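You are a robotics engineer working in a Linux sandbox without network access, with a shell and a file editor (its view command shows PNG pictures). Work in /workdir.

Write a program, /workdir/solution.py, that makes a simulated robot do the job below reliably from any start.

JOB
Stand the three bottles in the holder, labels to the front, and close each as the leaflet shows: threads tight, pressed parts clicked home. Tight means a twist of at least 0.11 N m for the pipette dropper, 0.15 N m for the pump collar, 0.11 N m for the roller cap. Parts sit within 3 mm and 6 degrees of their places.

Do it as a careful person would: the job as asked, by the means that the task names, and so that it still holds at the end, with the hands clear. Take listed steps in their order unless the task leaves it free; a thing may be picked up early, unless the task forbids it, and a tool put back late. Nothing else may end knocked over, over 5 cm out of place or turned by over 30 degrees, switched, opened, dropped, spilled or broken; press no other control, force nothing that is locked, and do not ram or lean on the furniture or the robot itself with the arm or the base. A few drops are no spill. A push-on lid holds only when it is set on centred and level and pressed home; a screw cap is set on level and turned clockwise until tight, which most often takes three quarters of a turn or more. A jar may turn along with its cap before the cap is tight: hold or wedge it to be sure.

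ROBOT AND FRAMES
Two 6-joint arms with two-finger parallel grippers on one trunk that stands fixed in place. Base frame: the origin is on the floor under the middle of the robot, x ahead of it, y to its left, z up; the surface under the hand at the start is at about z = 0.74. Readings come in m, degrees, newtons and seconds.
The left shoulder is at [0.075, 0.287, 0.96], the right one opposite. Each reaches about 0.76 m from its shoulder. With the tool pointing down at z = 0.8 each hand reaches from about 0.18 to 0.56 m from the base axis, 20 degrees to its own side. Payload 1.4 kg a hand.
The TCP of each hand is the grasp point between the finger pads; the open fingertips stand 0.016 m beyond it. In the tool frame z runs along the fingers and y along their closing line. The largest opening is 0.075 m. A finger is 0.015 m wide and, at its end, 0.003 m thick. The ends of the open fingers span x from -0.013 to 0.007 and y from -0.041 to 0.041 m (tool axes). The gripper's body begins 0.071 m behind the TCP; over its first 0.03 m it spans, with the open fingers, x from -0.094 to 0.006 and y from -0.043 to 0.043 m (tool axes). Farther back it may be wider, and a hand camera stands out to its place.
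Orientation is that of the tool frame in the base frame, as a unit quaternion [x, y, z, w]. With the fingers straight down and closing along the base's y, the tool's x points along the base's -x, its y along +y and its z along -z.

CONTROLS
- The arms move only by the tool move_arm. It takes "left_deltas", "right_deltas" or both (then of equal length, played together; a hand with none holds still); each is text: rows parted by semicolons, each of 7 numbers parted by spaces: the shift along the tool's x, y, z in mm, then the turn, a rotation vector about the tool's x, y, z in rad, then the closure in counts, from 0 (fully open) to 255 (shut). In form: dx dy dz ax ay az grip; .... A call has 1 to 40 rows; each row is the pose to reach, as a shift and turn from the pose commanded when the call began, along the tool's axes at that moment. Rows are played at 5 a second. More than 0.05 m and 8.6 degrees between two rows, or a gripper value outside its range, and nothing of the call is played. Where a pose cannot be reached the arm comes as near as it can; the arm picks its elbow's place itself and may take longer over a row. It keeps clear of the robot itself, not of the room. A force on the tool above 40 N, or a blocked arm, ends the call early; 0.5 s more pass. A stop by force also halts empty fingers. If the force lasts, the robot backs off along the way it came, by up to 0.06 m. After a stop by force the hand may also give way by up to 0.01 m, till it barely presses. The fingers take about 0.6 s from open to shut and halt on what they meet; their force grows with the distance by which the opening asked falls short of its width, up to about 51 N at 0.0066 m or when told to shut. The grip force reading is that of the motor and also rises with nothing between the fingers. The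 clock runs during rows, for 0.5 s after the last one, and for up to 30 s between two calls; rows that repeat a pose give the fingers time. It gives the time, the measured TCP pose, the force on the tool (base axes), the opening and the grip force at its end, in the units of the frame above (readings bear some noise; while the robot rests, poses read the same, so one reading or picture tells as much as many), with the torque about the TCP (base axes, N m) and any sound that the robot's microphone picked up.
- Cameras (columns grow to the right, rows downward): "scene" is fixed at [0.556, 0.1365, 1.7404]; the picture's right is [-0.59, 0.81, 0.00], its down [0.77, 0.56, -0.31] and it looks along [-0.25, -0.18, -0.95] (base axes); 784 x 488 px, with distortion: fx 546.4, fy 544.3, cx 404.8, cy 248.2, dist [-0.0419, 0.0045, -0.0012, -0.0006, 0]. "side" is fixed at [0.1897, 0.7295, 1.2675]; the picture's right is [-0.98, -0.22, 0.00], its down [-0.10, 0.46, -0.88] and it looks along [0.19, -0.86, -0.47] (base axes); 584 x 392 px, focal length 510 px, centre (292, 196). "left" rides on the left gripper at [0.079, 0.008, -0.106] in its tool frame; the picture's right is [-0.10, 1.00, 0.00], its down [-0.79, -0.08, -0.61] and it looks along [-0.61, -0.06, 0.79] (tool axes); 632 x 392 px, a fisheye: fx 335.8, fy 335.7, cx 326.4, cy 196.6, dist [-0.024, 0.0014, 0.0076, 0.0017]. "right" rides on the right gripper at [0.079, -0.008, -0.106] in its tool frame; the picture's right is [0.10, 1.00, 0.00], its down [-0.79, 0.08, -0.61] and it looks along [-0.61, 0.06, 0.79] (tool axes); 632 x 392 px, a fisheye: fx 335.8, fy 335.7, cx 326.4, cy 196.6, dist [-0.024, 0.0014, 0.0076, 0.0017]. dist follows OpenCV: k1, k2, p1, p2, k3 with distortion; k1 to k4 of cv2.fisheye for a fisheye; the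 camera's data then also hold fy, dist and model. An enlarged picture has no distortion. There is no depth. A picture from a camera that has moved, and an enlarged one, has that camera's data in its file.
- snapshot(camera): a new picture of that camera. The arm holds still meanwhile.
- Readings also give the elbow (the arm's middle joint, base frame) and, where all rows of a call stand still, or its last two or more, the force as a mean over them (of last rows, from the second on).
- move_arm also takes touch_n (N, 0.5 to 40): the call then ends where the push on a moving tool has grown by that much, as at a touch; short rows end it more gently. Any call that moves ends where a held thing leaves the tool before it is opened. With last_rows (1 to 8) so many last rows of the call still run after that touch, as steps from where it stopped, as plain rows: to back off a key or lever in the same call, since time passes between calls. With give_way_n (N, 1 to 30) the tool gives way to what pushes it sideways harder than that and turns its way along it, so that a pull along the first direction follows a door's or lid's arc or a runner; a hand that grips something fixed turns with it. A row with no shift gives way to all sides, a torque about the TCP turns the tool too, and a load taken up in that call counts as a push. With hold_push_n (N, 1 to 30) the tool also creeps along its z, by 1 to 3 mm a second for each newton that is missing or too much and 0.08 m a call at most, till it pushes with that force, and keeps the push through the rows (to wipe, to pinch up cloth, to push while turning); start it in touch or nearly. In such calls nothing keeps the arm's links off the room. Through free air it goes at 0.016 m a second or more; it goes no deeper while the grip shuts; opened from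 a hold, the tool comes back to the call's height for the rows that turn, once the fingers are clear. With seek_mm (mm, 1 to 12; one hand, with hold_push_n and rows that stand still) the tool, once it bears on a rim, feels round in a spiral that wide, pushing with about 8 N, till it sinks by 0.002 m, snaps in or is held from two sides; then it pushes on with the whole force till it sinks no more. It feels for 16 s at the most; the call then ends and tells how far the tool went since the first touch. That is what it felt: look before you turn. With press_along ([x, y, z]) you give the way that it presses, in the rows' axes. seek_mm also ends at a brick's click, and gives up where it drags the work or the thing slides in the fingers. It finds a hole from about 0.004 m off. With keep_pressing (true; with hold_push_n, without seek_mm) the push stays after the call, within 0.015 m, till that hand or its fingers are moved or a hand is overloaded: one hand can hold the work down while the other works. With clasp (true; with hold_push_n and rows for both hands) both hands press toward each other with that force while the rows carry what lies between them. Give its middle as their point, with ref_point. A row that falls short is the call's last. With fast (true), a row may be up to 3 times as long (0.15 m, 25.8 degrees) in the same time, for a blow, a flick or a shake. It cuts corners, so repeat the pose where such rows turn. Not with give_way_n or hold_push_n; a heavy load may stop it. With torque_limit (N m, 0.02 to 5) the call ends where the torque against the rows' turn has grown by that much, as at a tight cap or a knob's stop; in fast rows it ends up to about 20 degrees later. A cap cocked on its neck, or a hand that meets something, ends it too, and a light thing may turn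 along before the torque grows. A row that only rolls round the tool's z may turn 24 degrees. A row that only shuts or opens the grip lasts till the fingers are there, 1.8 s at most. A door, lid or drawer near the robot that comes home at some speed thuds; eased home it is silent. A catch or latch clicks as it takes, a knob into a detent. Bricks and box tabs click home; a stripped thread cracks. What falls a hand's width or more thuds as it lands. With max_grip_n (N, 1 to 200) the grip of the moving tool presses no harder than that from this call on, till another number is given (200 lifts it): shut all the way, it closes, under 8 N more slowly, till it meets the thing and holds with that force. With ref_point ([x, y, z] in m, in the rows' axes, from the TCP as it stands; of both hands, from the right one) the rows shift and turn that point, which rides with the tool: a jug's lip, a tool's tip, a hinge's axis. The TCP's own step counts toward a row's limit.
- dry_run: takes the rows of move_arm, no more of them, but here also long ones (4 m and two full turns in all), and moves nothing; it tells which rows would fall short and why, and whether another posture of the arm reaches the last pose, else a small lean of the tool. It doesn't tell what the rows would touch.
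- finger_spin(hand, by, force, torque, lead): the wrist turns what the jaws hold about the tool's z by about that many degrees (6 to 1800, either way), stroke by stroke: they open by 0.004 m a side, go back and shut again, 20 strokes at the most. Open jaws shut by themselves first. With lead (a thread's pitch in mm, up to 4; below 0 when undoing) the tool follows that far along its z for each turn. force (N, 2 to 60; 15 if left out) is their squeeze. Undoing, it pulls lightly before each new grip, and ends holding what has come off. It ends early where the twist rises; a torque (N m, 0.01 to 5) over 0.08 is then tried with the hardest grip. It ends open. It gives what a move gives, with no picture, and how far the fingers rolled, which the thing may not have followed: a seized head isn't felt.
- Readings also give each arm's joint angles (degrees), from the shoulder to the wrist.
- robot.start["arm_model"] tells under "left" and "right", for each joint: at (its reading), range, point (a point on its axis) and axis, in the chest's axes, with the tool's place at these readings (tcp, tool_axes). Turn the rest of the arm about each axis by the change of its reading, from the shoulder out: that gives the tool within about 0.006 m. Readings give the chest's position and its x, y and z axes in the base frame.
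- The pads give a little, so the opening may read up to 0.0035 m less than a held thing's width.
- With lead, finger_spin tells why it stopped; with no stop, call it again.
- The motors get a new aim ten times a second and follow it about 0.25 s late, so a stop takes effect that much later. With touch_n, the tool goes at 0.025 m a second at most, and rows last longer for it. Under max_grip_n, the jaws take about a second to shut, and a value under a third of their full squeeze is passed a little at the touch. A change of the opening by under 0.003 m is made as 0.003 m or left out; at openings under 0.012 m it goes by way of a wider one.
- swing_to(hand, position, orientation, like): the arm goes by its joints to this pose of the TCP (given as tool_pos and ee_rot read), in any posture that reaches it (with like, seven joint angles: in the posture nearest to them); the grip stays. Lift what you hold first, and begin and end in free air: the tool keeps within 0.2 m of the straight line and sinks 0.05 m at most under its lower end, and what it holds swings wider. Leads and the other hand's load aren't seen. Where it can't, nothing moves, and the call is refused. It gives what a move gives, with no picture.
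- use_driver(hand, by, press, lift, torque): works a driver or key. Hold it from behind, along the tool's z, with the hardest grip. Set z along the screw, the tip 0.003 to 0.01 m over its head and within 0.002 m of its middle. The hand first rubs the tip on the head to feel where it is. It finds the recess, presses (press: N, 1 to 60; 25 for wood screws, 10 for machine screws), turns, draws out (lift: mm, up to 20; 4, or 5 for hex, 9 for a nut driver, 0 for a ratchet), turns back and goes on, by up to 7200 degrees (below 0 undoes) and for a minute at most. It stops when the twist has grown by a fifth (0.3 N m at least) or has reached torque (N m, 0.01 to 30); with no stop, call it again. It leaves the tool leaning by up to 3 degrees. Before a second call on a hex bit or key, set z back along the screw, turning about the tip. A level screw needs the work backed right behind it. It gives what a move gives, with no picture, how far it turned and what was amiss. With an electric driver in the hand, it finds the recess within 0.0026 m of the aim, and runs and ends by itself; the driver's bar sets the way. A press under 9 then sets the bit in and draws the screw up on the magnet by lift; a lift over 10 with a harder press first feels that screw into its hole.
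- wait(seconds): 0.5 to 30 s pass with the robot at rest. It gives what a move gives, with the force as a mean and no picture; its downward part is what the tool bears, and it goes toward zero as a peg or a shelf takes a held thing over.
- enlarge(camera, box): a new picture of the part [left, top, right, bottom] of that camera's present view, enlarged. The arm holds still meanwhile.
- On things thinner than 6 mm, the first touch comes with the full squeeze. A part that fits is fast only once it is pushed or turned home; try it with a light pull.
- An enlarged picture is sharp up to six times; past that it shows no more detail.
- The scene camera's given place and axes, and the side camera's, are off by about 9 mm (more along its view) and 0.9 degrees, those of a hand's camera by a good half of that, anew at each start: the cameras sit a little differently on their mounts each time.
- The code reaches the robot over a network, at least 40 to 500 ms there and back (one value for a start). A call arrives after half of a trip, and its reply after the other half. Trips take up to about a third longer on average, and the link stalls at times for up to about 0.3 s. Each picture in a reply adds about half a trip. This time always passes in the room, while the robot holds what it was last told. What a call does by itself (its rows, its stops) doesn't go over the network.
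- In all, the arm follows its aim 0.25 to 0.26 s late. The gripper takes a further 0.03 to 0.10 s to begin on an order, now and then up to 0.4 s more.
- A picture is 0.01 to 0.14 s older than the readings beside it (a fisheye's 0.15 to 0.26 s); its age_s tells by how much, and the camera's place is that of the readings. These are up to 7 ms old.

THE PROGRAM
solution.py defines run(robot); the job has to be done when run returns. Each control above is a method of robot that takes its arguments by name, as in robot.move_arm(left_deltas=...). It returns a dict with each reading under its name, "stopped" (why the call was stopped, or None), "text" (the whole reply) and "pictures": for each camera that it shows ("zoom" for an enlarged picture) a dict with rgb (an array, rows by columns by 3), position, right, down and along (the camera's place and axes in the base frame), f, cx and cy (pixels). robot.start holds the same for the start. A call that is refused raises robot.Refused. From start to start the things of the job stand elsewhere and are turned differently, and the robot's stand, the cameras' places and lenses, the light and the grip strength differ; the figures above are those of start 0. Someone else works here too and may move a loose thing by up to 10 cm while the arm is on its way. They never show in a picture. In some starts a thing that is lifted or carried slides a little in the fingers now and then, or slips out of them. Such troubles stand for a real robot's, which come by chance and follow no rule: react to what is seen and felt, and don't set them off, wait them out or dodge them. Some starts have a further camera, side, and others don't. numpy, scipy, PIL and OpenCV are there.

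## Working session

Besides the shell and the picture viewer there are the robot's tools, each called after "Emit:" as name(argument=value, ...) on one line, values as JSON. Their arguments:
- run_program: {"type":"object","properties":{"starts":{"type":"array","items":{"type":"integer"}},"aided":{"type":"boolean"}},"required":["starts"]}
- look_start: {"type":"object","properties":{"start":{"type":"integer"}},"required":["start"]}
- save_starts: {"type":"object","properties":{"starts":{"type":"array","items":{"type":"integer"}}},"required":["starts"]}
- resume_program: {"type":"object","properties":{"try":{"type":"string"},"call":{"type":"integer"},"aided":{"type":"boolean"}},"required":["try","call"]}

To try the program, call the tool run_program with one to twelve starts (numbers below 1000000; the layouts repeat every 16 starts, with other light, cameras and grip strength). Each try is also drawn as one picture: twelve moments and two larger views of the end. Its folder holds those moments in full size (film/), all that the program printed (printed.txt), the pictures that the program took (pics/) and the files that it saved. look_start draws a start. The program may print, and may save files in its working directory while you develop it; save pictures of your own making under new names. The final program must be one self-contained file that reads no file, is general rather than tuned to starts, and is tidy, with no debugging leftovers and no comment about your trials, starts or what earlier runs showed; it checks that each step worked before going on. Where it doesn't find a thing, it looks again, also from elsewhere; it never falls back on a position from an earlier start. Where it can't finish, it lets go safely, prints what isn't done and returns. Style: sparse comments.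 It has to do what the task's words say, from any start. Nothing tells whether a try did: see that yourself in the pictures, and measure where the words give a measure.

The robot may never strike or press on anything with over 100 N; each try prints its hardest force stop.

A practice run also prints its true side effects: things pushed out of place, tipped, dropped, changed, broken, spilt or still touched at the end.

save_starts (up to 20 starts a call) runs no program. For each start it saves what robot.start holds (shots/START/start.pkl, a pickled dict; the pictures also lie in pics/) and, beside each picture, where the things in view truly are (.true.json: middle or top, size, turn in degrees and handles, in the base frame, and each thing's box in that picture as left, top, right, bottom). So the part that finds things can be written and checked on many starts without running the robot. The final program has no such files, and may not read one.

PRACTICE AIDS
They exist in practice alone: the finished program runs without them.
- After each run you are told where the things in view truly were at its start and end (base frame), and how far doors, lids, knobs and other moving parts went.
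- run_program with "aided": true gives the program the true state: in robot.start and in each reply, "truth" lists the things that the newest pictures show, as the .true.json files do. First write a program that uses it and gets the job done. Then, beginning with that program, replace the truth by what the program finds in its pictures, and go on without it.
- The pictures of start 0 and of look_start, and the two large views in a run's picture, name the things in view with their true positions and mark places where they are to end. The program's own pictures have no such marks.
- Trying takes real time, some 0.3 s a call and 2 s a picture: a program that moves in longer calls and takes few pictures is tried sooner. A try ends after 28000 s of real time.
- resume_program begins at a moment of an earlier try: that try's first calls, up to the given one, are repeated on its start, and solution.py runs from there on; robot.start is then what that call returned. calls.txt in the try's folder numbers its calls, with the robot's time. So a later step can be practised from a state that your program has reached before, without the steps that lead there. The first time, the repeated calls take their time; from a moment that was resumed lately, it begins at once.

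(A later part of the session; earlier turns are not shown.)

Emit:
run_program(starts=[100,101,102,103,104,105,106,107,108,109,110,111], aided=true)

```text
start 100: the program ran to its end; ended at 1357 s after 695 calls; force stops 0; side effects: none; picture: runs/040_start100/film.png
truly, at the start (base frame, m): capping holder middle [0.544, -0.163, 0.758], turned -22.0 degrees; dropper show bottle middle [0.587, 0.021, 0.781], turned -126.0 degrees; spray show bottle middle [0.579, 0.13, 0.781], turned -126.0 degrees; roller show bottle middle [0.64, 0.086, 0.781], turned -126.0 degrees; spray pump middle [0.602, -0.401, 0.789], turned -85.0 degrees; neck wiper middle [0.528, -0.322, 0.75], turned -85.0 degrees; pipette dropper middle [0.487, -0.451, 0.757], turned 82.0 degrees; pump collar middle [0.537, -0.421, 0.751], turned -85.0 degrees; spray button middle [0.46, -0.378, 0.751], turned -85.0 degrees; spray cover middle [0.525, 0.169, 0.767], turned -126.0 degrees; roller ball middle [0.532, -0.371, 0.755], turned -85.0 degrees; roller cap middle [0.494, 0.088, 0.759], turned -126.0 degrees; closure tray middle [0.527, -0.372, 0.774], turned -85.0 degrees
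truly, at the end (base frame, m): capping holder middle [0.544, -0.163, 0.758], turned -22.0 degrees; dropper show bottle middle [0.486, -0.135, 0.791], turned -25.0 degrees; spray show bottle middle [0.545, -0.159, 0.791], turned -22.0 degrees; roller show bottle middle [0.605, -0.183, 0.791], turned -25.0 degrees; spray pump middle [0.545, -0.159, 0.809], turned -67.0 degrees; neck wiper middle [0.486, -0.135, 0.827], turned -61.0 degrees; pipette dropper middle [0.486, -0.135, 0.815], turned 2.0 degrees; pump collar middle [0.545, -0.159, 0.827], turned -117.0 degrees; spray button middle [0.545, -0.159, 0.85], turned -59.0 degrees; spray cover middle [0.545, -0.159, 0.84], turned -159.0 degrees; roller ball middle [0.605, -0.183, 0.831], turned -73.0 degrees; roller cap middle [0.605, -0.183, 0.832], turned -151.0 degrees
[504] the cover doesn't go in
not home [] t=1356

start 101: the program ran to its end; ended at 952 s after 513 calls; force stops 0; side effects: none; picture: runs/040_start101/film.png
truly, at the start (base frame, m): capping holder middle [0.441, -0.154, 0.758], turned 21.0 degrees; dropper show bottle middle [0.527, 0.104, 0.781], turned -76.0 degrees; spray show bottle middle [0.439, 0.169, 0.781], turned -76.0 degrees; roller show bottle middle [0.512, 0.187, 0.781], turned -76.0 degrees; spray pump middle [0.492, -0.384, 0.789], turned -88.0 degrees; neck wiper middle [0.422, -0.3, 0.75], turned -88.0 degrees; pipette dropper middle [0.337, -0.38, 0.756], turned 74.0 degrees; pump collar middle [0.426, -0.4, 0.751], turned -88.0 degrees; spray button middle [0.351, -0.353, 0.751], turned -88.0 degrees; spray cover middle [0.374, 0.153, 0.767], turned -76.0 degrees; roller ball middle [0.424, -0.35, 0.755], turned -88.0 degrees; roller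 cap middle [0.415, 0.077, 0.759], turned -76.0 degrees; closure tray middle [0.419, -0.35, 0.774], turned -88.0 degrees; face cloth middle [0.596, 0.366, 0.758], its own corners [[0.694, 0.454, 0.756], [0.505, 0.455, 0.747], [0.496, 0.303, 0.747], [0.694, 0.276, 0.751]], 39% lying open; face cloth tray middle [0.595, 0.365, 0.76], turned -90.0 degrees; show bottle tray middle [0.454, 0.13, 0.745], turned -76.0 degrees
truly, at the end (base frame, m): capping holder middle [0.441, -0.154, 0.758], turned 21.0 degrees; dropper show bottle middle [0.38, -0.173, 0.791], turned 19.0 degrees; spray show bottle middle [0.439, -0.15, 0.791], turned 21.0 degrees; roller show bottle middle [0.499, -0.127, 0.791], turned 21.0 degrees; spray pump middle [0.438, -0.15, 0.809], turned -47.0 degrees; neck wiper middle [0.38, -0.173, 0.827], turned -67.0 degrees; pipette dropper middle [0.38, -0.173, 0.815], turned -49.0 degrees; pump collar middle [0.439, -0.15, 0.827], turned -74.0 degrees; spray button middle [0.438, -0.15, 0.85], turned -57.0 degrees; spray cover middle [0.439, -0.15, 0.84], turned -117.0 degrees; roller ball middle [0.499, -0.127, 0.831], turned -69.0 degrees; roller cap middle [0.499, -0.127, 0.832], turned -107.0 degrees
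[73] the fingers come down on something beside the green bottle
not home [] t=952

start 102: the program ran to its end; ended at 946 s after 521 calls; force stops 0; side effects: none; picture: runs/040_start102/film.png
truly, at the start (base frame, m): capping holder middle [0.426, -0.129, 0.758], turned -63.0 degrees; dropper show bottle middle [0.52, 0.117, 0.781], turned -79.0 degrees; spray show bottle middle [0.435, 0.186, 0.781], turned -79.0 degrees; roller show bottle middle [0.509, 0.201, 0.781], turned -79.0 degrees; spray pump middle [0.492, -0.406, 0.789], turned -90.0 degrees; neck wiper middle [0.425, -0.32, 0.751], turned -91.0 degrees; pipette dropper middle [0.379, -0.333, 0.756], turned -56.0 degrees; pump collar middle [0.425, -0.42, 0.751], turned -90.0 degrees; spray button middle [0.352, -0.37, 0.751], turned -90.0 degrees; spray cover middle [0.369, 0.173, 0.767], turned -79.0 degrees; roller ball middle [0.425, -0.37, 0.755], turned -90.0 degrees; roller cap middle [0.407, 0.095, 0.759], turned -79.0 degrees; closure tray middle [0.42, -0.37, 0.774], turned -90.0 degrees; face cloth middle [0.596, 0.366, 0.758], its own corners [[0.694, 0.454, 0.756], [0.505, 0.455, 0.747], [0.496, 0.303, 0.747], [0.694, 0.276, 0.751]], 39% lying open; face cloth tray middle [0.595, 0.365, 0.76], turned -90.0 degrees; show bottle tray middle [0.448, 0.146, 0.745], turned -79.0 degrees
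truly, at the end (base frame, m): capping holder middle [0.426, -0.129, 0.758], turned -63.0 degrees; dropper show bottle middle [0.401, -0.07, 0.791], turned -65.0 degrees; spray show bottle middle [0.43, -0.127, 0.791], turned -63.0 degrees; roller show bottle middle [0.46, -0.184, 0.791], turned -63.0 degrees; spray pump middle [0.43, -0.127, 0.809], turned -56.0 degrees; neck wiper middle [0.401, -0.07, 0.827], turned -58.0 degrees; pipette dropper middle [0.401, -0.07, 0.815], turned -84.0 degrees; pump collar middle [0.43, -0.127, 0.827], turned -70.0 degrees; spray button middle [0.43, -0.127, 0.85], turned -52.0 degrees; spray cover middle [0.43, -0.127, 0.84], turned -113.0 degrees; roller ball middle [0.46, -0.184, 0.831], turned -63.0 degrees; roller cap middle [0.46, -0.184, 0.832], turned -111.0 degrees
not home [] t=946

start 103: the program ran to its end; ended at 1200 s after 547 calls; force stops 0; side effects: none; picture: runs/040_start103/film.png
truly, at the start (base frame, m): capping holder middle [0.461, -0.114, 0.758], turned -36.0 degrees; dropper show bottle middle [0.533, 0.044, 0.781], turned -92.0 degrees; spray show bottle middle [0.466, 0.13, 0.781], turned -92.0 degrees; roller show bottle middle [0.541, 0.127, 0.781], turned -92.0 degrees; spray pump middle [0.485, -0.381, 0.789], turned -91.0 degrees; neck wiper middle [0.42, -0.293, 0.75], turned -91.0 degrees; pipette dropper middle [0.345, -0.366, 0.756], turned 34.0 degrees; pump collar middle [0.418, -0.393, 0.751], turned -91.0 degrees; spray button middle [0.35, -0.34, 0.752], turned -91.0 degrees; spray cover middle [0.399, 0.132, 0.767], turned -92.0 degrees; roller ball middle [0.419, -0.343, 0.755], turned -91.0 degrees; roller cap middle [0.418, 0.047, 0.759],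 turned -92.0 degrees; closure tray middle [0.414, -0.343, 0.774], turned -91.0 degrees; face cloth middle [0.596, 0.366, 0.758], its own corners [[0.694, 0.454, 0.756], [0.505, 0.455, 0.747], [0.496, 0.303, 0.747], [0.694, 0.276, 0.751]], 39% lying open; face cloth tray middle [0.595, 0.365, 0.76], turned -90.0 degrees; show bottle tray middle [0.47, 0.088, 0.745], turned -92.0 degrees
truly, at the end (base frame, m): capping holder middle [0.461, -0.114, 0.758], turned -36.0 degrees; dropper show bottle middle [0.411, -0.074, 0.791], turned -38.0 degrees; spray show bottle middle [0.463, -0.111, 0.791], turned -35.0 degrees; roller show bottle middle [0.515, -0.148, 0.791], turned -38.0 degrees; spray pump middle [0.463, -0.111, 0.809], turned -75.0 degrees; neck wiper middle [0.411, -0.074, 0.827], turned -52.0 degrees; pipette dropper middle [0.411, -0.074, 0.815], turned -127.0 degrees; pump collar middle [0.463, -0.111, 0.827], turned -37.0 degrees; spray button middle [0.463, -0.111, 0.85], turned -48.0 degrees; spray cover middle [0.463, -0.111, 0.84], turned -110.0 degrees; roller ball middle [0.515, -0.148, 0.831], turned -71.0 degrees; roller cap middle [0.515, -0.148, 0.832], turned -130.0 degrees
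[189] the fingers missed the button
[202] the button isn't where it should be
[218] the dropper isn't where it should be
not home [] t=1200

start 104: the program ran to its end; ended at 1281 s after 622 calls; force stops 0; side effects: none; picture: runs/040_start104/film.png
truly, at the start (base frame, m): capping holder middle [0.392, 0.003, 0.758], turned -97.0 degrees; dropper show bottle middle [0.485, 0.188, 0.781], turned -105.0 degrees; spray show bottle middle [0.438, 0.287, 0.781], turned -105.0 degrees; roller show bottle middle [0.511, 0.268, 0.781], turned -105.0 degrees; spray pump middle [0.481, -0.295, 0.789], turned -91.0 degrees; neck wiper middle [0.415, -0.208, 0.75], turned -91.0 degrees; pipette dropper middle [0.483, -0.184, 0.764], turned 162.0 degrees; pump collar middle [0.414, -0.308, 0.751], turned -91.0 degrees; spray button middle [0.342, -0.257, 0.751], turned -91.0 degrees; spray cover middle [0.373, 0.304, 0.767], turned -105.0 degrees; roller ball middle [0.415, -0.258, 0.755], turned -91.0 degrees; roller cap middle [0.373, 0.217, 0.759], turned -105.0 degrees; show bottle tray middle [0.432, 0.245, 0.745], turned -105.0 degrees; closure tray middle [0.41, -0.258, 0.774], turned -91.0 degrees; face cloth middle [0.596, 0.466, 0.758], its own corners [[0.694, 0.554, 0.756], [0.505, 0.555, 0.747], [0.496, 0.403, 0.747], [0.694, 0.376, 0.751]], 39% lying open; face cloth tray middle [0.595, 0.465, 0.76], turned -90.0 degrees
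truly, at the end (base frame, m): capping holder middle [0.392, 0.003, 0.758], turned -97.0 degrees; dropper show bottle middle [0.403, 0.066, 0.791], turned -99.0 degrees; spray show bottle middle [0.395, 0.003, 0.791], turned -97.0 degrees; roller show bottle middle [0.417, 0.245, 0.761], turned -96.0 degrees; spray pump middle [0.395, 0.003, 0.809], turned -63.0 degrees; neck wiper middle [0.403, 0.066, 0.827], turned -59.0 degrees; pipette dropper middle [0.403, 0.066, 0.815], turned -177.0 degrees; pump collar middle [0.395, 0.003, 0.827], turned -16.0 degrees; spray button middle [0.395, 0.003, 0.85], turned -49.0 degrees; spray cover middle [0.395, 0.003, 0.84], turned -151.0 degrees; roller ball middle [0.415, -0.26, 0.755], turned -91.0 degrees; roller cap middle [0.373, 0.217, 0.759], turned -105.0 degrees
[99] the left arm was stopped: stopped in row 5 (left hand): the held thing left the tool; the commanded pose is now the measured one
[111] the blue bottle isn't where it should be
not home ['blue bottle', 'ball', 'cap'] t=1281

start 105: the program ran to its end; ended at 937 s after 489 calls; force stops 0; side effects: none; picture: runs/040_start105/film.png
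truly, at the start (base frame, m): capping holder middle [0.469, -0.193, 0.758], turned 124.0 degrees; dropper show bottle middle [0.517, 0.06, 0.781], turned -88.0 degrees; spray show bottle middle [0.444, 0.142, 0.781], turned -88.0 degrees; roller show bottle middle [0.519, 0.144, 0.781], turned -88.0 degrees; spray pump middle [0.486, -0.453, 0.789], turned -93.0 degrees; neck wiper middle [0.423, -0.363, 0.75], turned -93.0 degrees; pipette dropper middle [0.358, -0.434, 0.756], turned -3.0 degrees; pump collar middle [0.418, -0.463, 0.751], turned -93.0 degrees; spray button middle [0.348, -0.409, 0.751], turned -93.0 degrees; spray cover middle [0.377, 0.139, 0.767], turned -88.0 degrees; roller ball middle [0.421, -0.413, 0.755], turned -93.0 degrees; roller cap middle [0.402, 0.056, 0.759], turned -88.0 degrees; show bottle tray middle [0.45, 0.1, 0.745], turned -88.0 degrees; closure tray middle [0.416, -0.413, 0.774], turned -93.0 degrees; show bottle leaflet middle [0.689, -0.291, 0.873], turned -90.0 degrees
truly, at the end (base frame, m): capping holder middle [0.469, -0.193, 0.758], turned 124.0 degrees; dropper show bottle middle [0.502, -0.249, 0.791], turned 121.0 degrees; spray show bottle middle [0.465, -0.195, 0.791], turned 124.0 degrees; roller show bottle middle [0.43, -0.142, 0.791], turned 121.0 degrees; spray pump middle [0.465, -0.195, 0.809], turned -58.0 degrees; neck wiper middle [0.502, -0.249, 0.827], turned -91.0 degrees; pipette dropper middle [0.502, -0.249, 0.815], turned 22.0 degrees; pump collar middle [0.465, -0.195, 0.827], turned -76.0 degrees; spray button middle [0.465, -0.195, 0.85], turned -58.0 degrees; spray cover middle [0.465, -0.195, 0.84], turned -126.0 degrees; roller ball middle [0.43, -0.142, 0.831], turned -51.0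 degrees; roller cap middle [0.43, -0.142, 0.832], turned -116.0 degrees
not home [] t=937

start 106: the program ran to its end; ended at 1310 s after 660 calls; force stops 0; side effects: none; picture: runs/040_start106/film.png
truly, at the start (base frame, m): capping holder middle [0.478, -0.116, 0.758], turned -64.0 degrees; dropper show bottle middle [0.557, 0.09, 0.781], turned -100.0 degrees; spray show bottle middle [0.503, 0.184, 0.781], turned -100.0 degrees; roller show bottle middle [0.577, 0.172, 0.781], turned -100.0 degrees; spray pump middle [0.545, -0.405, 0.789], turned -88.0 degrees; neck wiper middle [0.475, -0.322, 0.75], turned -88.0 degrees; pipette dropper middle [0.414, -0.499, 0.753], turned -96.0 degrees; pump collar middle [0.479, -0.422, 0.751], turned -88.0 degrees; spray button middle [0.404, -0.375, 0.751], turned -88.0 degrees; spray cover middle [0.437, 0.196, 0.767], turned -100.0 degrees; roller ball middle [0.477, -0.372, 0.755], turned -88.0 degrees; roller cap middle [0.444, 0.109, 0.759], turned -100.0 degrees; closure tray middle [0.472, -0.372, 0.774], turned -88.0 degrees; face cloth middle [0.646, 0.366, 0.758], its own corners [[0.744, 0.454, 0.756], [0.555, 0.455, 0.747], [0.546, 0.303, 0.747], [0.744, 0.276, 0.751]], 39% lying open; show bottle tray middle [0.501, 0.142, 0.745], turned -100.0 degrees; face cloth tray middle [0.645, 0.365, 0.76], turned -90.0 degrees
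truly, at the end (base frame, m): capping holder middle [0.478, -0.116, 0.758], turned -64.0 degrees; dropper show bottle middle [0.454, -0.057, 0.791], turned -67.0 degrees; spray show bottle middle [0.481, -0.114, 0.791], turned -64.0 degrees; roller show bottle middle [0.51, -0.172, 0.791], turned -67.0 degrees; spray pump middle [0.481, -0.114, 0.809], turned -51.0 degrees; neck wiper middle [0.454, -0.057, 0.827], turned -45.0 degrees; pipette dropper middle [0.454, -0.057, 0.815], turned -78.0 degrees; pump collar middle [0.481, -0.114, 0.827], turned -60.0 degrees; spray button middle [0.481, -0.114, 0.85], turned -62.0 degrees; spray cover middle [0.481, -0.114, 0.84], turned -74.0 degrees; roller ball middle [0.51, -0.172, 0.831], turned -74.0 degrees; roller cap middle [0.51, -0.172, 0.832], turned -125.0 degrees
[377] the cover isn't where it should be
[437] the cover isn't where it should be
[481] the cover doesn't go in
not home [] t=1310

start 107: the program ran to its end; ended at 1186 s after 640 calls; force stops 0; side effects: none; picture: runs/040_start107/film.png
truly, at the start (base frame, m): capping holder middle [0.586, -0.122, 0.758], turned -85.0 degrees; dropper show bottle middle [0.584, 0.105, 0.781], turned -88.0 degrees; spray show bottle middle [0.511, 0.187, 0.781], turned -88.0 degrees; roller show bottle middle [0.586, 0.189, 0.781], turned -88.0 degrees; spray pump middle [0.603, -0.382, 0.789], turned -81.0 degrees; neck wiper middle [0.523, -0.307, 0.75], turned -81.0 degrees; pipette dropper middle [0.461, -0.321, 0.757], turned 155.0 degrees; pump collar middle [0.539, -0.406, 0.751], turned -81.0 degrees; spray button middle [0.459, -0.368, 0.751], turned -81.0 degrees; spray cover middle [0.444, 0.184, 0.767], turned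 -88.0 degrees; roller ball middle [0.531, -0.357, 0.755], turned -81.0 degrees; roller cap middle [0.469, 0.101, 0.759], turned -88.0 degrees; show bottle tray middle [0.518, 0.145, 0.745], turned -88.0 degrees; closure tray middle [0.526, -0.357, 0.774], turned -81.0 degrees
truly, at the end (base frame, m): capping holder middle [0.586, -0.122, 0.758], turned -85.0 degrees; dropper show bottle middle [0.584, -0.058, 0.791], turned -87.0 degrees; spray show bottle middle [0.589, -0.122, 0.791], turned -85.0 degrees; roller show bottle middle [0.596, -0.186, 0.791], turned -87.0 degrees; spray pump middle [0.589, -0.122, 0.809], turned -73.0 degrees; neck wiper middle [0.584, -0.058, 0.827], turned -58.0 degrees; pipette dropper middle [0.584, -0.058, 0.815], turned 70.0 degrees; pump collar middle [0.589, -0.122, 0.827], turned -73.0 degrees; spray button middle [0.589, -0.122, 0.85], turned -56.0 degrees; spray cover middle [0.589, -0.122, 0.84], turned -116.0 degrees; roller ball middle [0.596, -0.186, 0.831], turned -78.0 degrees; roller cap middle [0.596, -0.186, 0.832], turned -115.0 degrees
not home [] t=1186

start 108: the program ran to its end; ended at 1163 s after 571 calls; force stops 0; side effects: none; picture: runs/040_start108/film.png
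truly, at the start (base frame, m): capping holder middle [0.499, 0.06, 0.758], turned -11.0 degrees; dropper show bottle middle [0.604, 0.236, 0.781], turned -88.0 degrees; spray show bottle middle [0.53, 0.317, 0.781], turned -88.0 degrees; roller show bottle middle [0.605, 0.32, 0.781], turned -88.0 degrees; spray pump middle [0.582, -0.255, 0.789], turned -100.0 degrees; neck wiper middle [0.531, -0.158, 0.75], turned -100.0 degrees; pipette dropper middle [0.524, -0.269, 0.761], turned 15.0 degrees; pump collar middle [0.513, -0.257, 0.751], turned -100.0 degrees; spray button middle [0.45, -0.195, 0.751], turned -100.0 degrees; spray cover middle [0.463, 0.314, 0.767], turned -88.0 degrees; roller ball middle [0.522, -0.208, 0.755], turned -100.0 degrees; roller cap middle [0.489, 0.231, 0.759], turned -88.0 degrees; show bottle tray middle [0.537, 0.275, 0.745], turned -88.0 degrees; closure tray middle [0.517, -0.207, 0.774], turned -100.0 degrees
truly, at the end (base frame, m): capping holder middle [0.499, 0.06, 0.758], turned -11.0 degrees; dropper show bottle middle [0.437, 0.076, 0.791], turned -14.0 degrees; spray show bottle middle [0.499, 0.063, 0.791], turned -11.0 degrees; roller show bottle middle [0.562, 0.051, 0.791], turned -14.0 degrees; spray pump middle [0.499, 0.063, 0.809], turned -66.0 degrees; neck wiper middle [0.437, 0.076, 0.827], turned -55.0 degrees; pipette dropper middle [0.437, 0.076, 0.815], turned 172.0 degrees; pump collar middle [0.499, 0.063, 0.827], turned -70.0 degrees; spray button middle [0.499, 0.063, 0.85], turned -71.0 degrees; spray cover middle [0.499, 0.063, 0.84], turned -122.0 degrees; roller ball middle [0.562, 0.051, 0.831], turned -47.0 degrees; roller cap middle [0.562, 0.051, 0.832], turned -114.0 degrees
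not home [] t=1163

start 109: the program ran to its end; ended at 904 s after 459 calls; force stops 0; side effects: none; picture: runs/040_start109/film.png
truly, at the start (base frame, m): capping holder middle [0.417, -0.061, 0.758], turned -34.0 degrees; dropper show bottle middle [0.506, 0.154, 0.781], turned -90.0 degrees; spray show bottle middle [0.437, 0.238, 0.781], turned -90.0 degrees; roller show bottle middle [0.512, 0.238, 0.781], turned -90.0 degrees; spray pump middle [0.494, -0.302, 0.789], turned -86.0 degrees; neck wiper middle [0.421, -0.221, 0.75], turned -86.0 degrees; pipette dropper middle [0.345, -0.335, 0.756], turned -32.0 degrees; pump collar middle [0.428, -0.321, 0.751], turned -86.0 degrees; spray button middle [0.352, -0.276, 0.751], turned -86.0 degrees; spray cover middle [0.37, 0.239, 0.767], turned -90.0 degrees; roller ball middle [0.424, -0.271, 0.755], turned -86.0 degrees; roller cap middle [0.391, 0.154, 0.759], turned -90.0 degrees; closure tray middle [0.419, -0.272, 0.774], turned -86.0 degrees; show bottle tray middle [0.441, 0.196, 0.745], turned -90.0 degrees
truly, at the end (base frame, m): capping holder middle [0.417, -0.061, 0.758], turned -34.0 degrees; dropper show bottle middle [0.366, -0.022, 0.791], turned -36.0 degrees; spray show bottle middle [0.419, -0.058, 0.791], turned -34.0 degrees; roller show bottle middle [0.473, -0.094, 0.791], turned -36.0 degrees; spray pump middle [0.419, -0.058, 0.809], turned -62.0 degrees; neck wiper middle [0.366, -0.022, 0.827], turned -54.0 degrees; pipette dropper middle [0.366, -0.022, 0.815], turned 30.0 degrees; pump collar middle [0.419, -0.058, 0.827], turned -63.0 degrees; spray button middle [0.419, -0.058, 0.85], turned -47.0 degrees; spray cover middle [0.419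, -0.058, 0.84], turned -127.0 degrees; roller ball middle [0.473, -0.094, 0.831], turned -63.0 degrees; roller cap middle [0.473, -0.094, 0.832], turned -118.0 degrees
not home [] t=904

start 110: the program ran to its end; ended at 1368 s after 672 calls; force stops 0; side effects: none; picture: runs/040_start110/film.png
truly, at the start (base frame, m): capping holder middle [0.522, -0.071, 0.758], turned 150.0 degrees; dropper show bottle middle [0.582, 0.172, 0.781], turned -78.0 degrees; spray show bottle middle [0.496, 0.239, 0.781], turned -78.0 degrees; roller show bottle middle [0.569, 0.255, 0.781], turned -78.0 degrees; spray pump middle [0.542, -0.306, 0.789], turned -90.0 degrees; neck wiper middle [0.475, -0.22, 0.75], turned -90.0 degrees; pipette dropper middle [0.484, -0.446, 0.753], turned 116.0 degrees; pump collar middle [0.475, -0.32, 0.751], turned -90.0 degrees; spray button middle [0.402, -0.27, 0.751], turned -90.0 degrees; spray cover middle [0.43, 0.224, 0.767], turned -78.0 degrees; roller ball middle [0.475, -0.27, 0.755], turned -90.0 degrees; roller cap middle [0.47, 0.147, 0.759], turned -78.0 degrees; closure tray middle [0.47, -0.27, 0.774], turned -90.0 degrees; show bottle tray middle [0.509, 0.199, 0.745], turned -78.0 degrees; face cloth middle [0.646, 0.466, 0.758], its own corners [[0.744, 0.554, 0.756], [0.555, 0.555, 0.747], [0.546, 0.403, 0.747], [0.744, 0.376, 0.751]], 39% lying open
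truly, at the end (base frame, m): capping holder middle [0.522, -0.071, 0.758], turned 150.0 degrees; dropper show bottle middle [0.576, -0.106, 0.791], turned 148.0 degrees; spray show bottle middle [0.521, -0.074, 0.791], turned 150.0 degrees; roller show bottle middle [0.465, -0.043, 0.791], turned 148.0 degrees; spray pump middle [0.521, -0.074, 0.809], turned -74.0 degrees; neck wiper middle [0.576, -0.106, 0.827], turned -85.0 degrees; pipette dropper middle [0.576, -0.106, 0.815], turned -155.0 degrees; pump collar middle [0.521, -0.074, 0.827], turned -42.0 degrees; spray button middle [0.521, -0.074, 0.85], turned -53.0 degrees; spray cover middle [0.521, -0.074, 0.84], turned -111.0 degrees; roller ball middle [0.465, -0.043, 0.831], turned -54.0 degrees; roller cap middle [0.465, -0.043, 0.832], turned -101.0 degrees
[313] the dropper doesn't go in
not home [] t=1368

start 111: the program ran to its end; ended at 1492 s after 747 calls; force stops 0; side effects: none; picture: runs/040_start111/film.png
truly, at the start (base frame, m): capping holder middle [0.513, 0.033, 0.758], turned -66.0 degrees; dropper show bottle middle [0.577, 0.238, 0.781], turned -96.0 degrees; spray show bottle middle [0.515, 0.328, 0.781], turned -96.0 degrees; roller show bottle middle [0.59, 0.321, 0.781], turned -96.0 degrees; spray pump middle [0.538, -0.257, 0.789], turned -90.0 degrees; neck wiper middle [0.476, -0.166, 0.751], turned -71.0 degrees; pipette dropper middle [0.481, -0.142, 0.761], turned 31.0 degrees; pump collar middle [0.471, -0.271, 0.751], turned -90.0 degrees; spray button middle [0.398, -0.22, 0.751], turned -90.0 degrees; spray cover middle [0.448, 0.335, 0.767], turned -96.0 degrees; roller ball middle [0.471, -0.221, 0.755], turned -90.0 degrees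; roller cap middle [0.462, 0.249, 0.759], turned -96.0 degrees; show bottle tray middle [0.516, 0.286, 0.745], turned -96.0 degrees; closure tray middle [0.466, -0.221, 0.774], turned -90.0 degrees
truly, at the end (base frame, m): capping holder middle [0.513, 0.033, 0.758], turned -66.0 degrees; dropper show bottle middle [0.491, 0.093, 0.791], turned -69.0 degrees; spray show bottle middle [0.516, 0.034, 0.791], turned -66.0 degrees; roller show bottle middle [0.542, -0.024, 0.791], turned -67.0 degrees; spray pump middle [0.516, 0.033, 0.809], turned -58.0 degrees; neck wiper middle [0.491, 0.093, 0.827], turned -62.0 degrees; pipette dropper middle [0.491, 0.093, 0.815], turned 151.0 degrees; pump collar middle [0.516, 0.034, 0.827], turned -77.0 degrees; spray button middle [0.516, 0.033, 0.85], turned -67.0 degrees; spray cover middle [0.516, 0.034, 0.84], turned -125.0 degrees; roller ball middle [0.542, -0.024, 0.831], turned -60.0 degrees; roller cap middle [0.542, -0.024, 0.832], turned -125.0 degrees
[114] the left arm was stopped: stopped in row 5 (left hand): the held thing left the tool; the commanded pose is now the measured one
[246] the wiper isn't where it should be
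not home [] t=1492
```

```bash
cd /workdir; wc -l src/*.py; cat tools/l.sh
```

```text
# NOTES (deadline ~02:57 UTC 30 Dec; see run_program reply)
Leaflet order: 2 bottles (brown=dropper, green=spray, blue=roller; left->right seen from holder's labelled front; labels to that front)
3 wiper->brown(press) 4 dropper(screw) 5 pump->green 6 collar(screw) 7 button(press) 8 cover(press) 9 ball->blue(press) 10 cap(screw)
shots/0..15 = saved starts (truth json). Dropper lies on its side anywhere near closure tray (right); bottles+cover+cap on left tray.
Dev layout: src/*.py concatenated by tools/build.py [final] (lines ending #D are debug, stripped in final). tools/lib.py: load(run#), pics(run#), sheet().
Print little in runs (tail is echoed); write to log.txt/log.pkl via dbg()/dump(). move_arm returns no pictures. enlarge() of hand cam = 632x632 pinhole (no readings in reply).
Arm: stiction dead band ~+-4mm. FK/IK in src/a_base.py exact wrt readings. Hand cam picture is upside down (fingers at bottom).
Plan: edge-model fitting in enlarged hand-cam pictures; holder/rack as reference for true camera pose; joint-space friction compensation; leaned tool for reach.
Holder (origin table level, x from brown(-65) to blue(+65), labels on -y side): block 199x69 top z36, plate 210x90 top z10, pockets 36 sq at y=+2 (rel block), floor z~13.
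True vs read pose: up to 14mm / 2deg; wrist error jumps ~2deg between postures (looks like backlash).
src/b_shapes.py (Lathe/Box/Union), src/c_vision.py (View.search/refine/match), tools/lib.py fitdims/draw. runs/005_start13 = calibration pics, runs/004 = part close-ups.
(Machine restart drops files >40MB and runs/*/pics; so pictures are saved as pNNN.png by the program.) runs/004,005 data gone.
Finger (tool frame): tip z=16, front edge x=+6, tip flat x -6..5, back edge 45deg, inner faces diverge 2.3deg toward base, thick 2.5 tip/6.5 at z-11/21 at z-50.
   185 src/a_base.py
   183 src/b_shapes.py
   192 src/c_vision.py
   184 src/d_belief.py
   200 src/e_things.py
   180 src/f_arm.py
   260 src/g_plan.py
   150 src/h_cell.py
   388 src/i_find.py
   379 src/j_hands.py
   155 src/k_job.py
  2456 total
#!/bin/bash
# l.sh RUN.START from to [grep -v pattern] [width]
d=$(printf "runs/%03d_start%s" ${1%.*} ${1#*.})
awk -v a=$2 -v b=$3 '{ if (match($0,/^\[[0-9]+\]/)) n=substr($0,2,RLENGTH-2)+0; if(n>=a&&n<=b) print }' /workdir/$d/log.txt | grep -vE "${4:-ZZZ}" | sed -E 's/  +/ /g; s/\[ /[/g; s/ \]/]/g; s/ bottle//g; s/surprise/s/; s/ size -?[0-9.]+%//' | cut -c1-${5:-190}
```

```bash
cd /workdir; grep -n '=====\|TROUBLE' runs/040_start104/log.txt | cut -c1-200 | head -80
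```

```text
1:[0] ===== survey t=0 real 0
98:[30] ===== work t=44 real 134
99:[30] ===== brown bottle t=44 real 134
118:[40] ===== held brown bottle t=72 real 154
124:[43] ===== over brown bottle t=76 real 163
150:[57] ===== green bottle t=96 real 194
164:[65] ===== held green bottle t=110 real 209
170:[68] ===== over green bottle t=115 real 219
196:[83] ===== blue bottle t=140 real 254
215:[93] ===== held blue bottle t=160 real 274
218:[94] TROUBLE the left arm was stopped: stopped in row 5 (left hand): the held thing left the tool; the commanded pose is now the measured one
219:[99] ===== blue bottle t=169 real 282
246:[107] TROUBLE the blue bottle isn't where it should be
247:[111] ===== blue bottle t=212 real 359
289:[128] ===== held blue bottle t=276 real 451
296:[135] ===== blue bottle t=289 real 466
310:[143] ===== held blue bottle t=312 real 498
317:[150] ===== blue bottle t=323 real 513
331:[158] ===== held blue bottle t=346 real 548
338:[165] ===== blue bottle t=357 real 565
352:[173] ===== held blue bottle t=380 real 600
359:[180] ===== blue bottle t=392 real 615
373:[188] ===== held blue bottle t=415 real 646
380:[195] ===== blue bottle t=426 real 661
394:[203] ===== held blue bottle t=448 real 695
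401:[210] ===== blue bottle t=459 real 710
415:[218] ===== held blue bottle t=482 real 740
422:[225] ===== blue bottle t=492 real 753
436:[233] ===== held blue bottle t=514 real 780
443:[240] ===== blue bottle t=525 real 795
457:[248] ===== held blue bottle t=547 real 824
464:[255] ===== blue bottle t=558 real 837
483:[265] ===== held blue bottle t=585 real 868
490:[272] ===== blue bottle t=595 real 881
504:[280] ===== held blue bottle t=618 real 910
511:[287] ===== blue bottle t=628 real 925
525:[295] ===== held blue bottle t=651 real 957
532:[302] ===== blue bottle t=661 real 971
551:[312] ===== held blue bottle t=689 real 1004
558:[319] ===== blue bottle t=700 real 1017
572:[327] ===== held blue bottle t=722 real 1046
579:[334] ===== wiper t=733 real 1059
605:[348] ===== held wiper t=769 real 1089
612:[351] ===== over wiper t=773 real 1096
649:[372] ===== dropper t=809 real 1146
678:[389] ===== held dropper t=861 real 1192
689:[398] ===== over dropper t=873 real 1210
729:[423] ===== dropper t=912 real 1260
788:[465] ===== pump t=992 real 1365
811:[479] ===== held pump t=1024 real 1391
818:[482] ===== over pump t=1028 real 1397
842:[495] ===== collar t=1049 real 1420
856:[503] ===== held collar t=1064 real 1434
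863:[506] ===== over collar t=1069 real 1442
901:[522] ===== collar t=1099 real 1482
951:[558] ===== button t=1163 real 1565
965:[566] ===== held button t=1179 real 1579
972:[569] ===== over button t=1183 real 1586
1018:[589] ===== cover t=1222 real 1644
1032:[598] ===== held cover t=1242 real 1660
1039:[601] ===== over cover t=1247 real 1667
1080:[617] ===== inspect t=1274 real 1706
1089:[621] ===== work2 t=1276 real 1710
1090:[621] ===== park t=1276 real 1710
1091:[622] ===== end t=1281 real 1712
```

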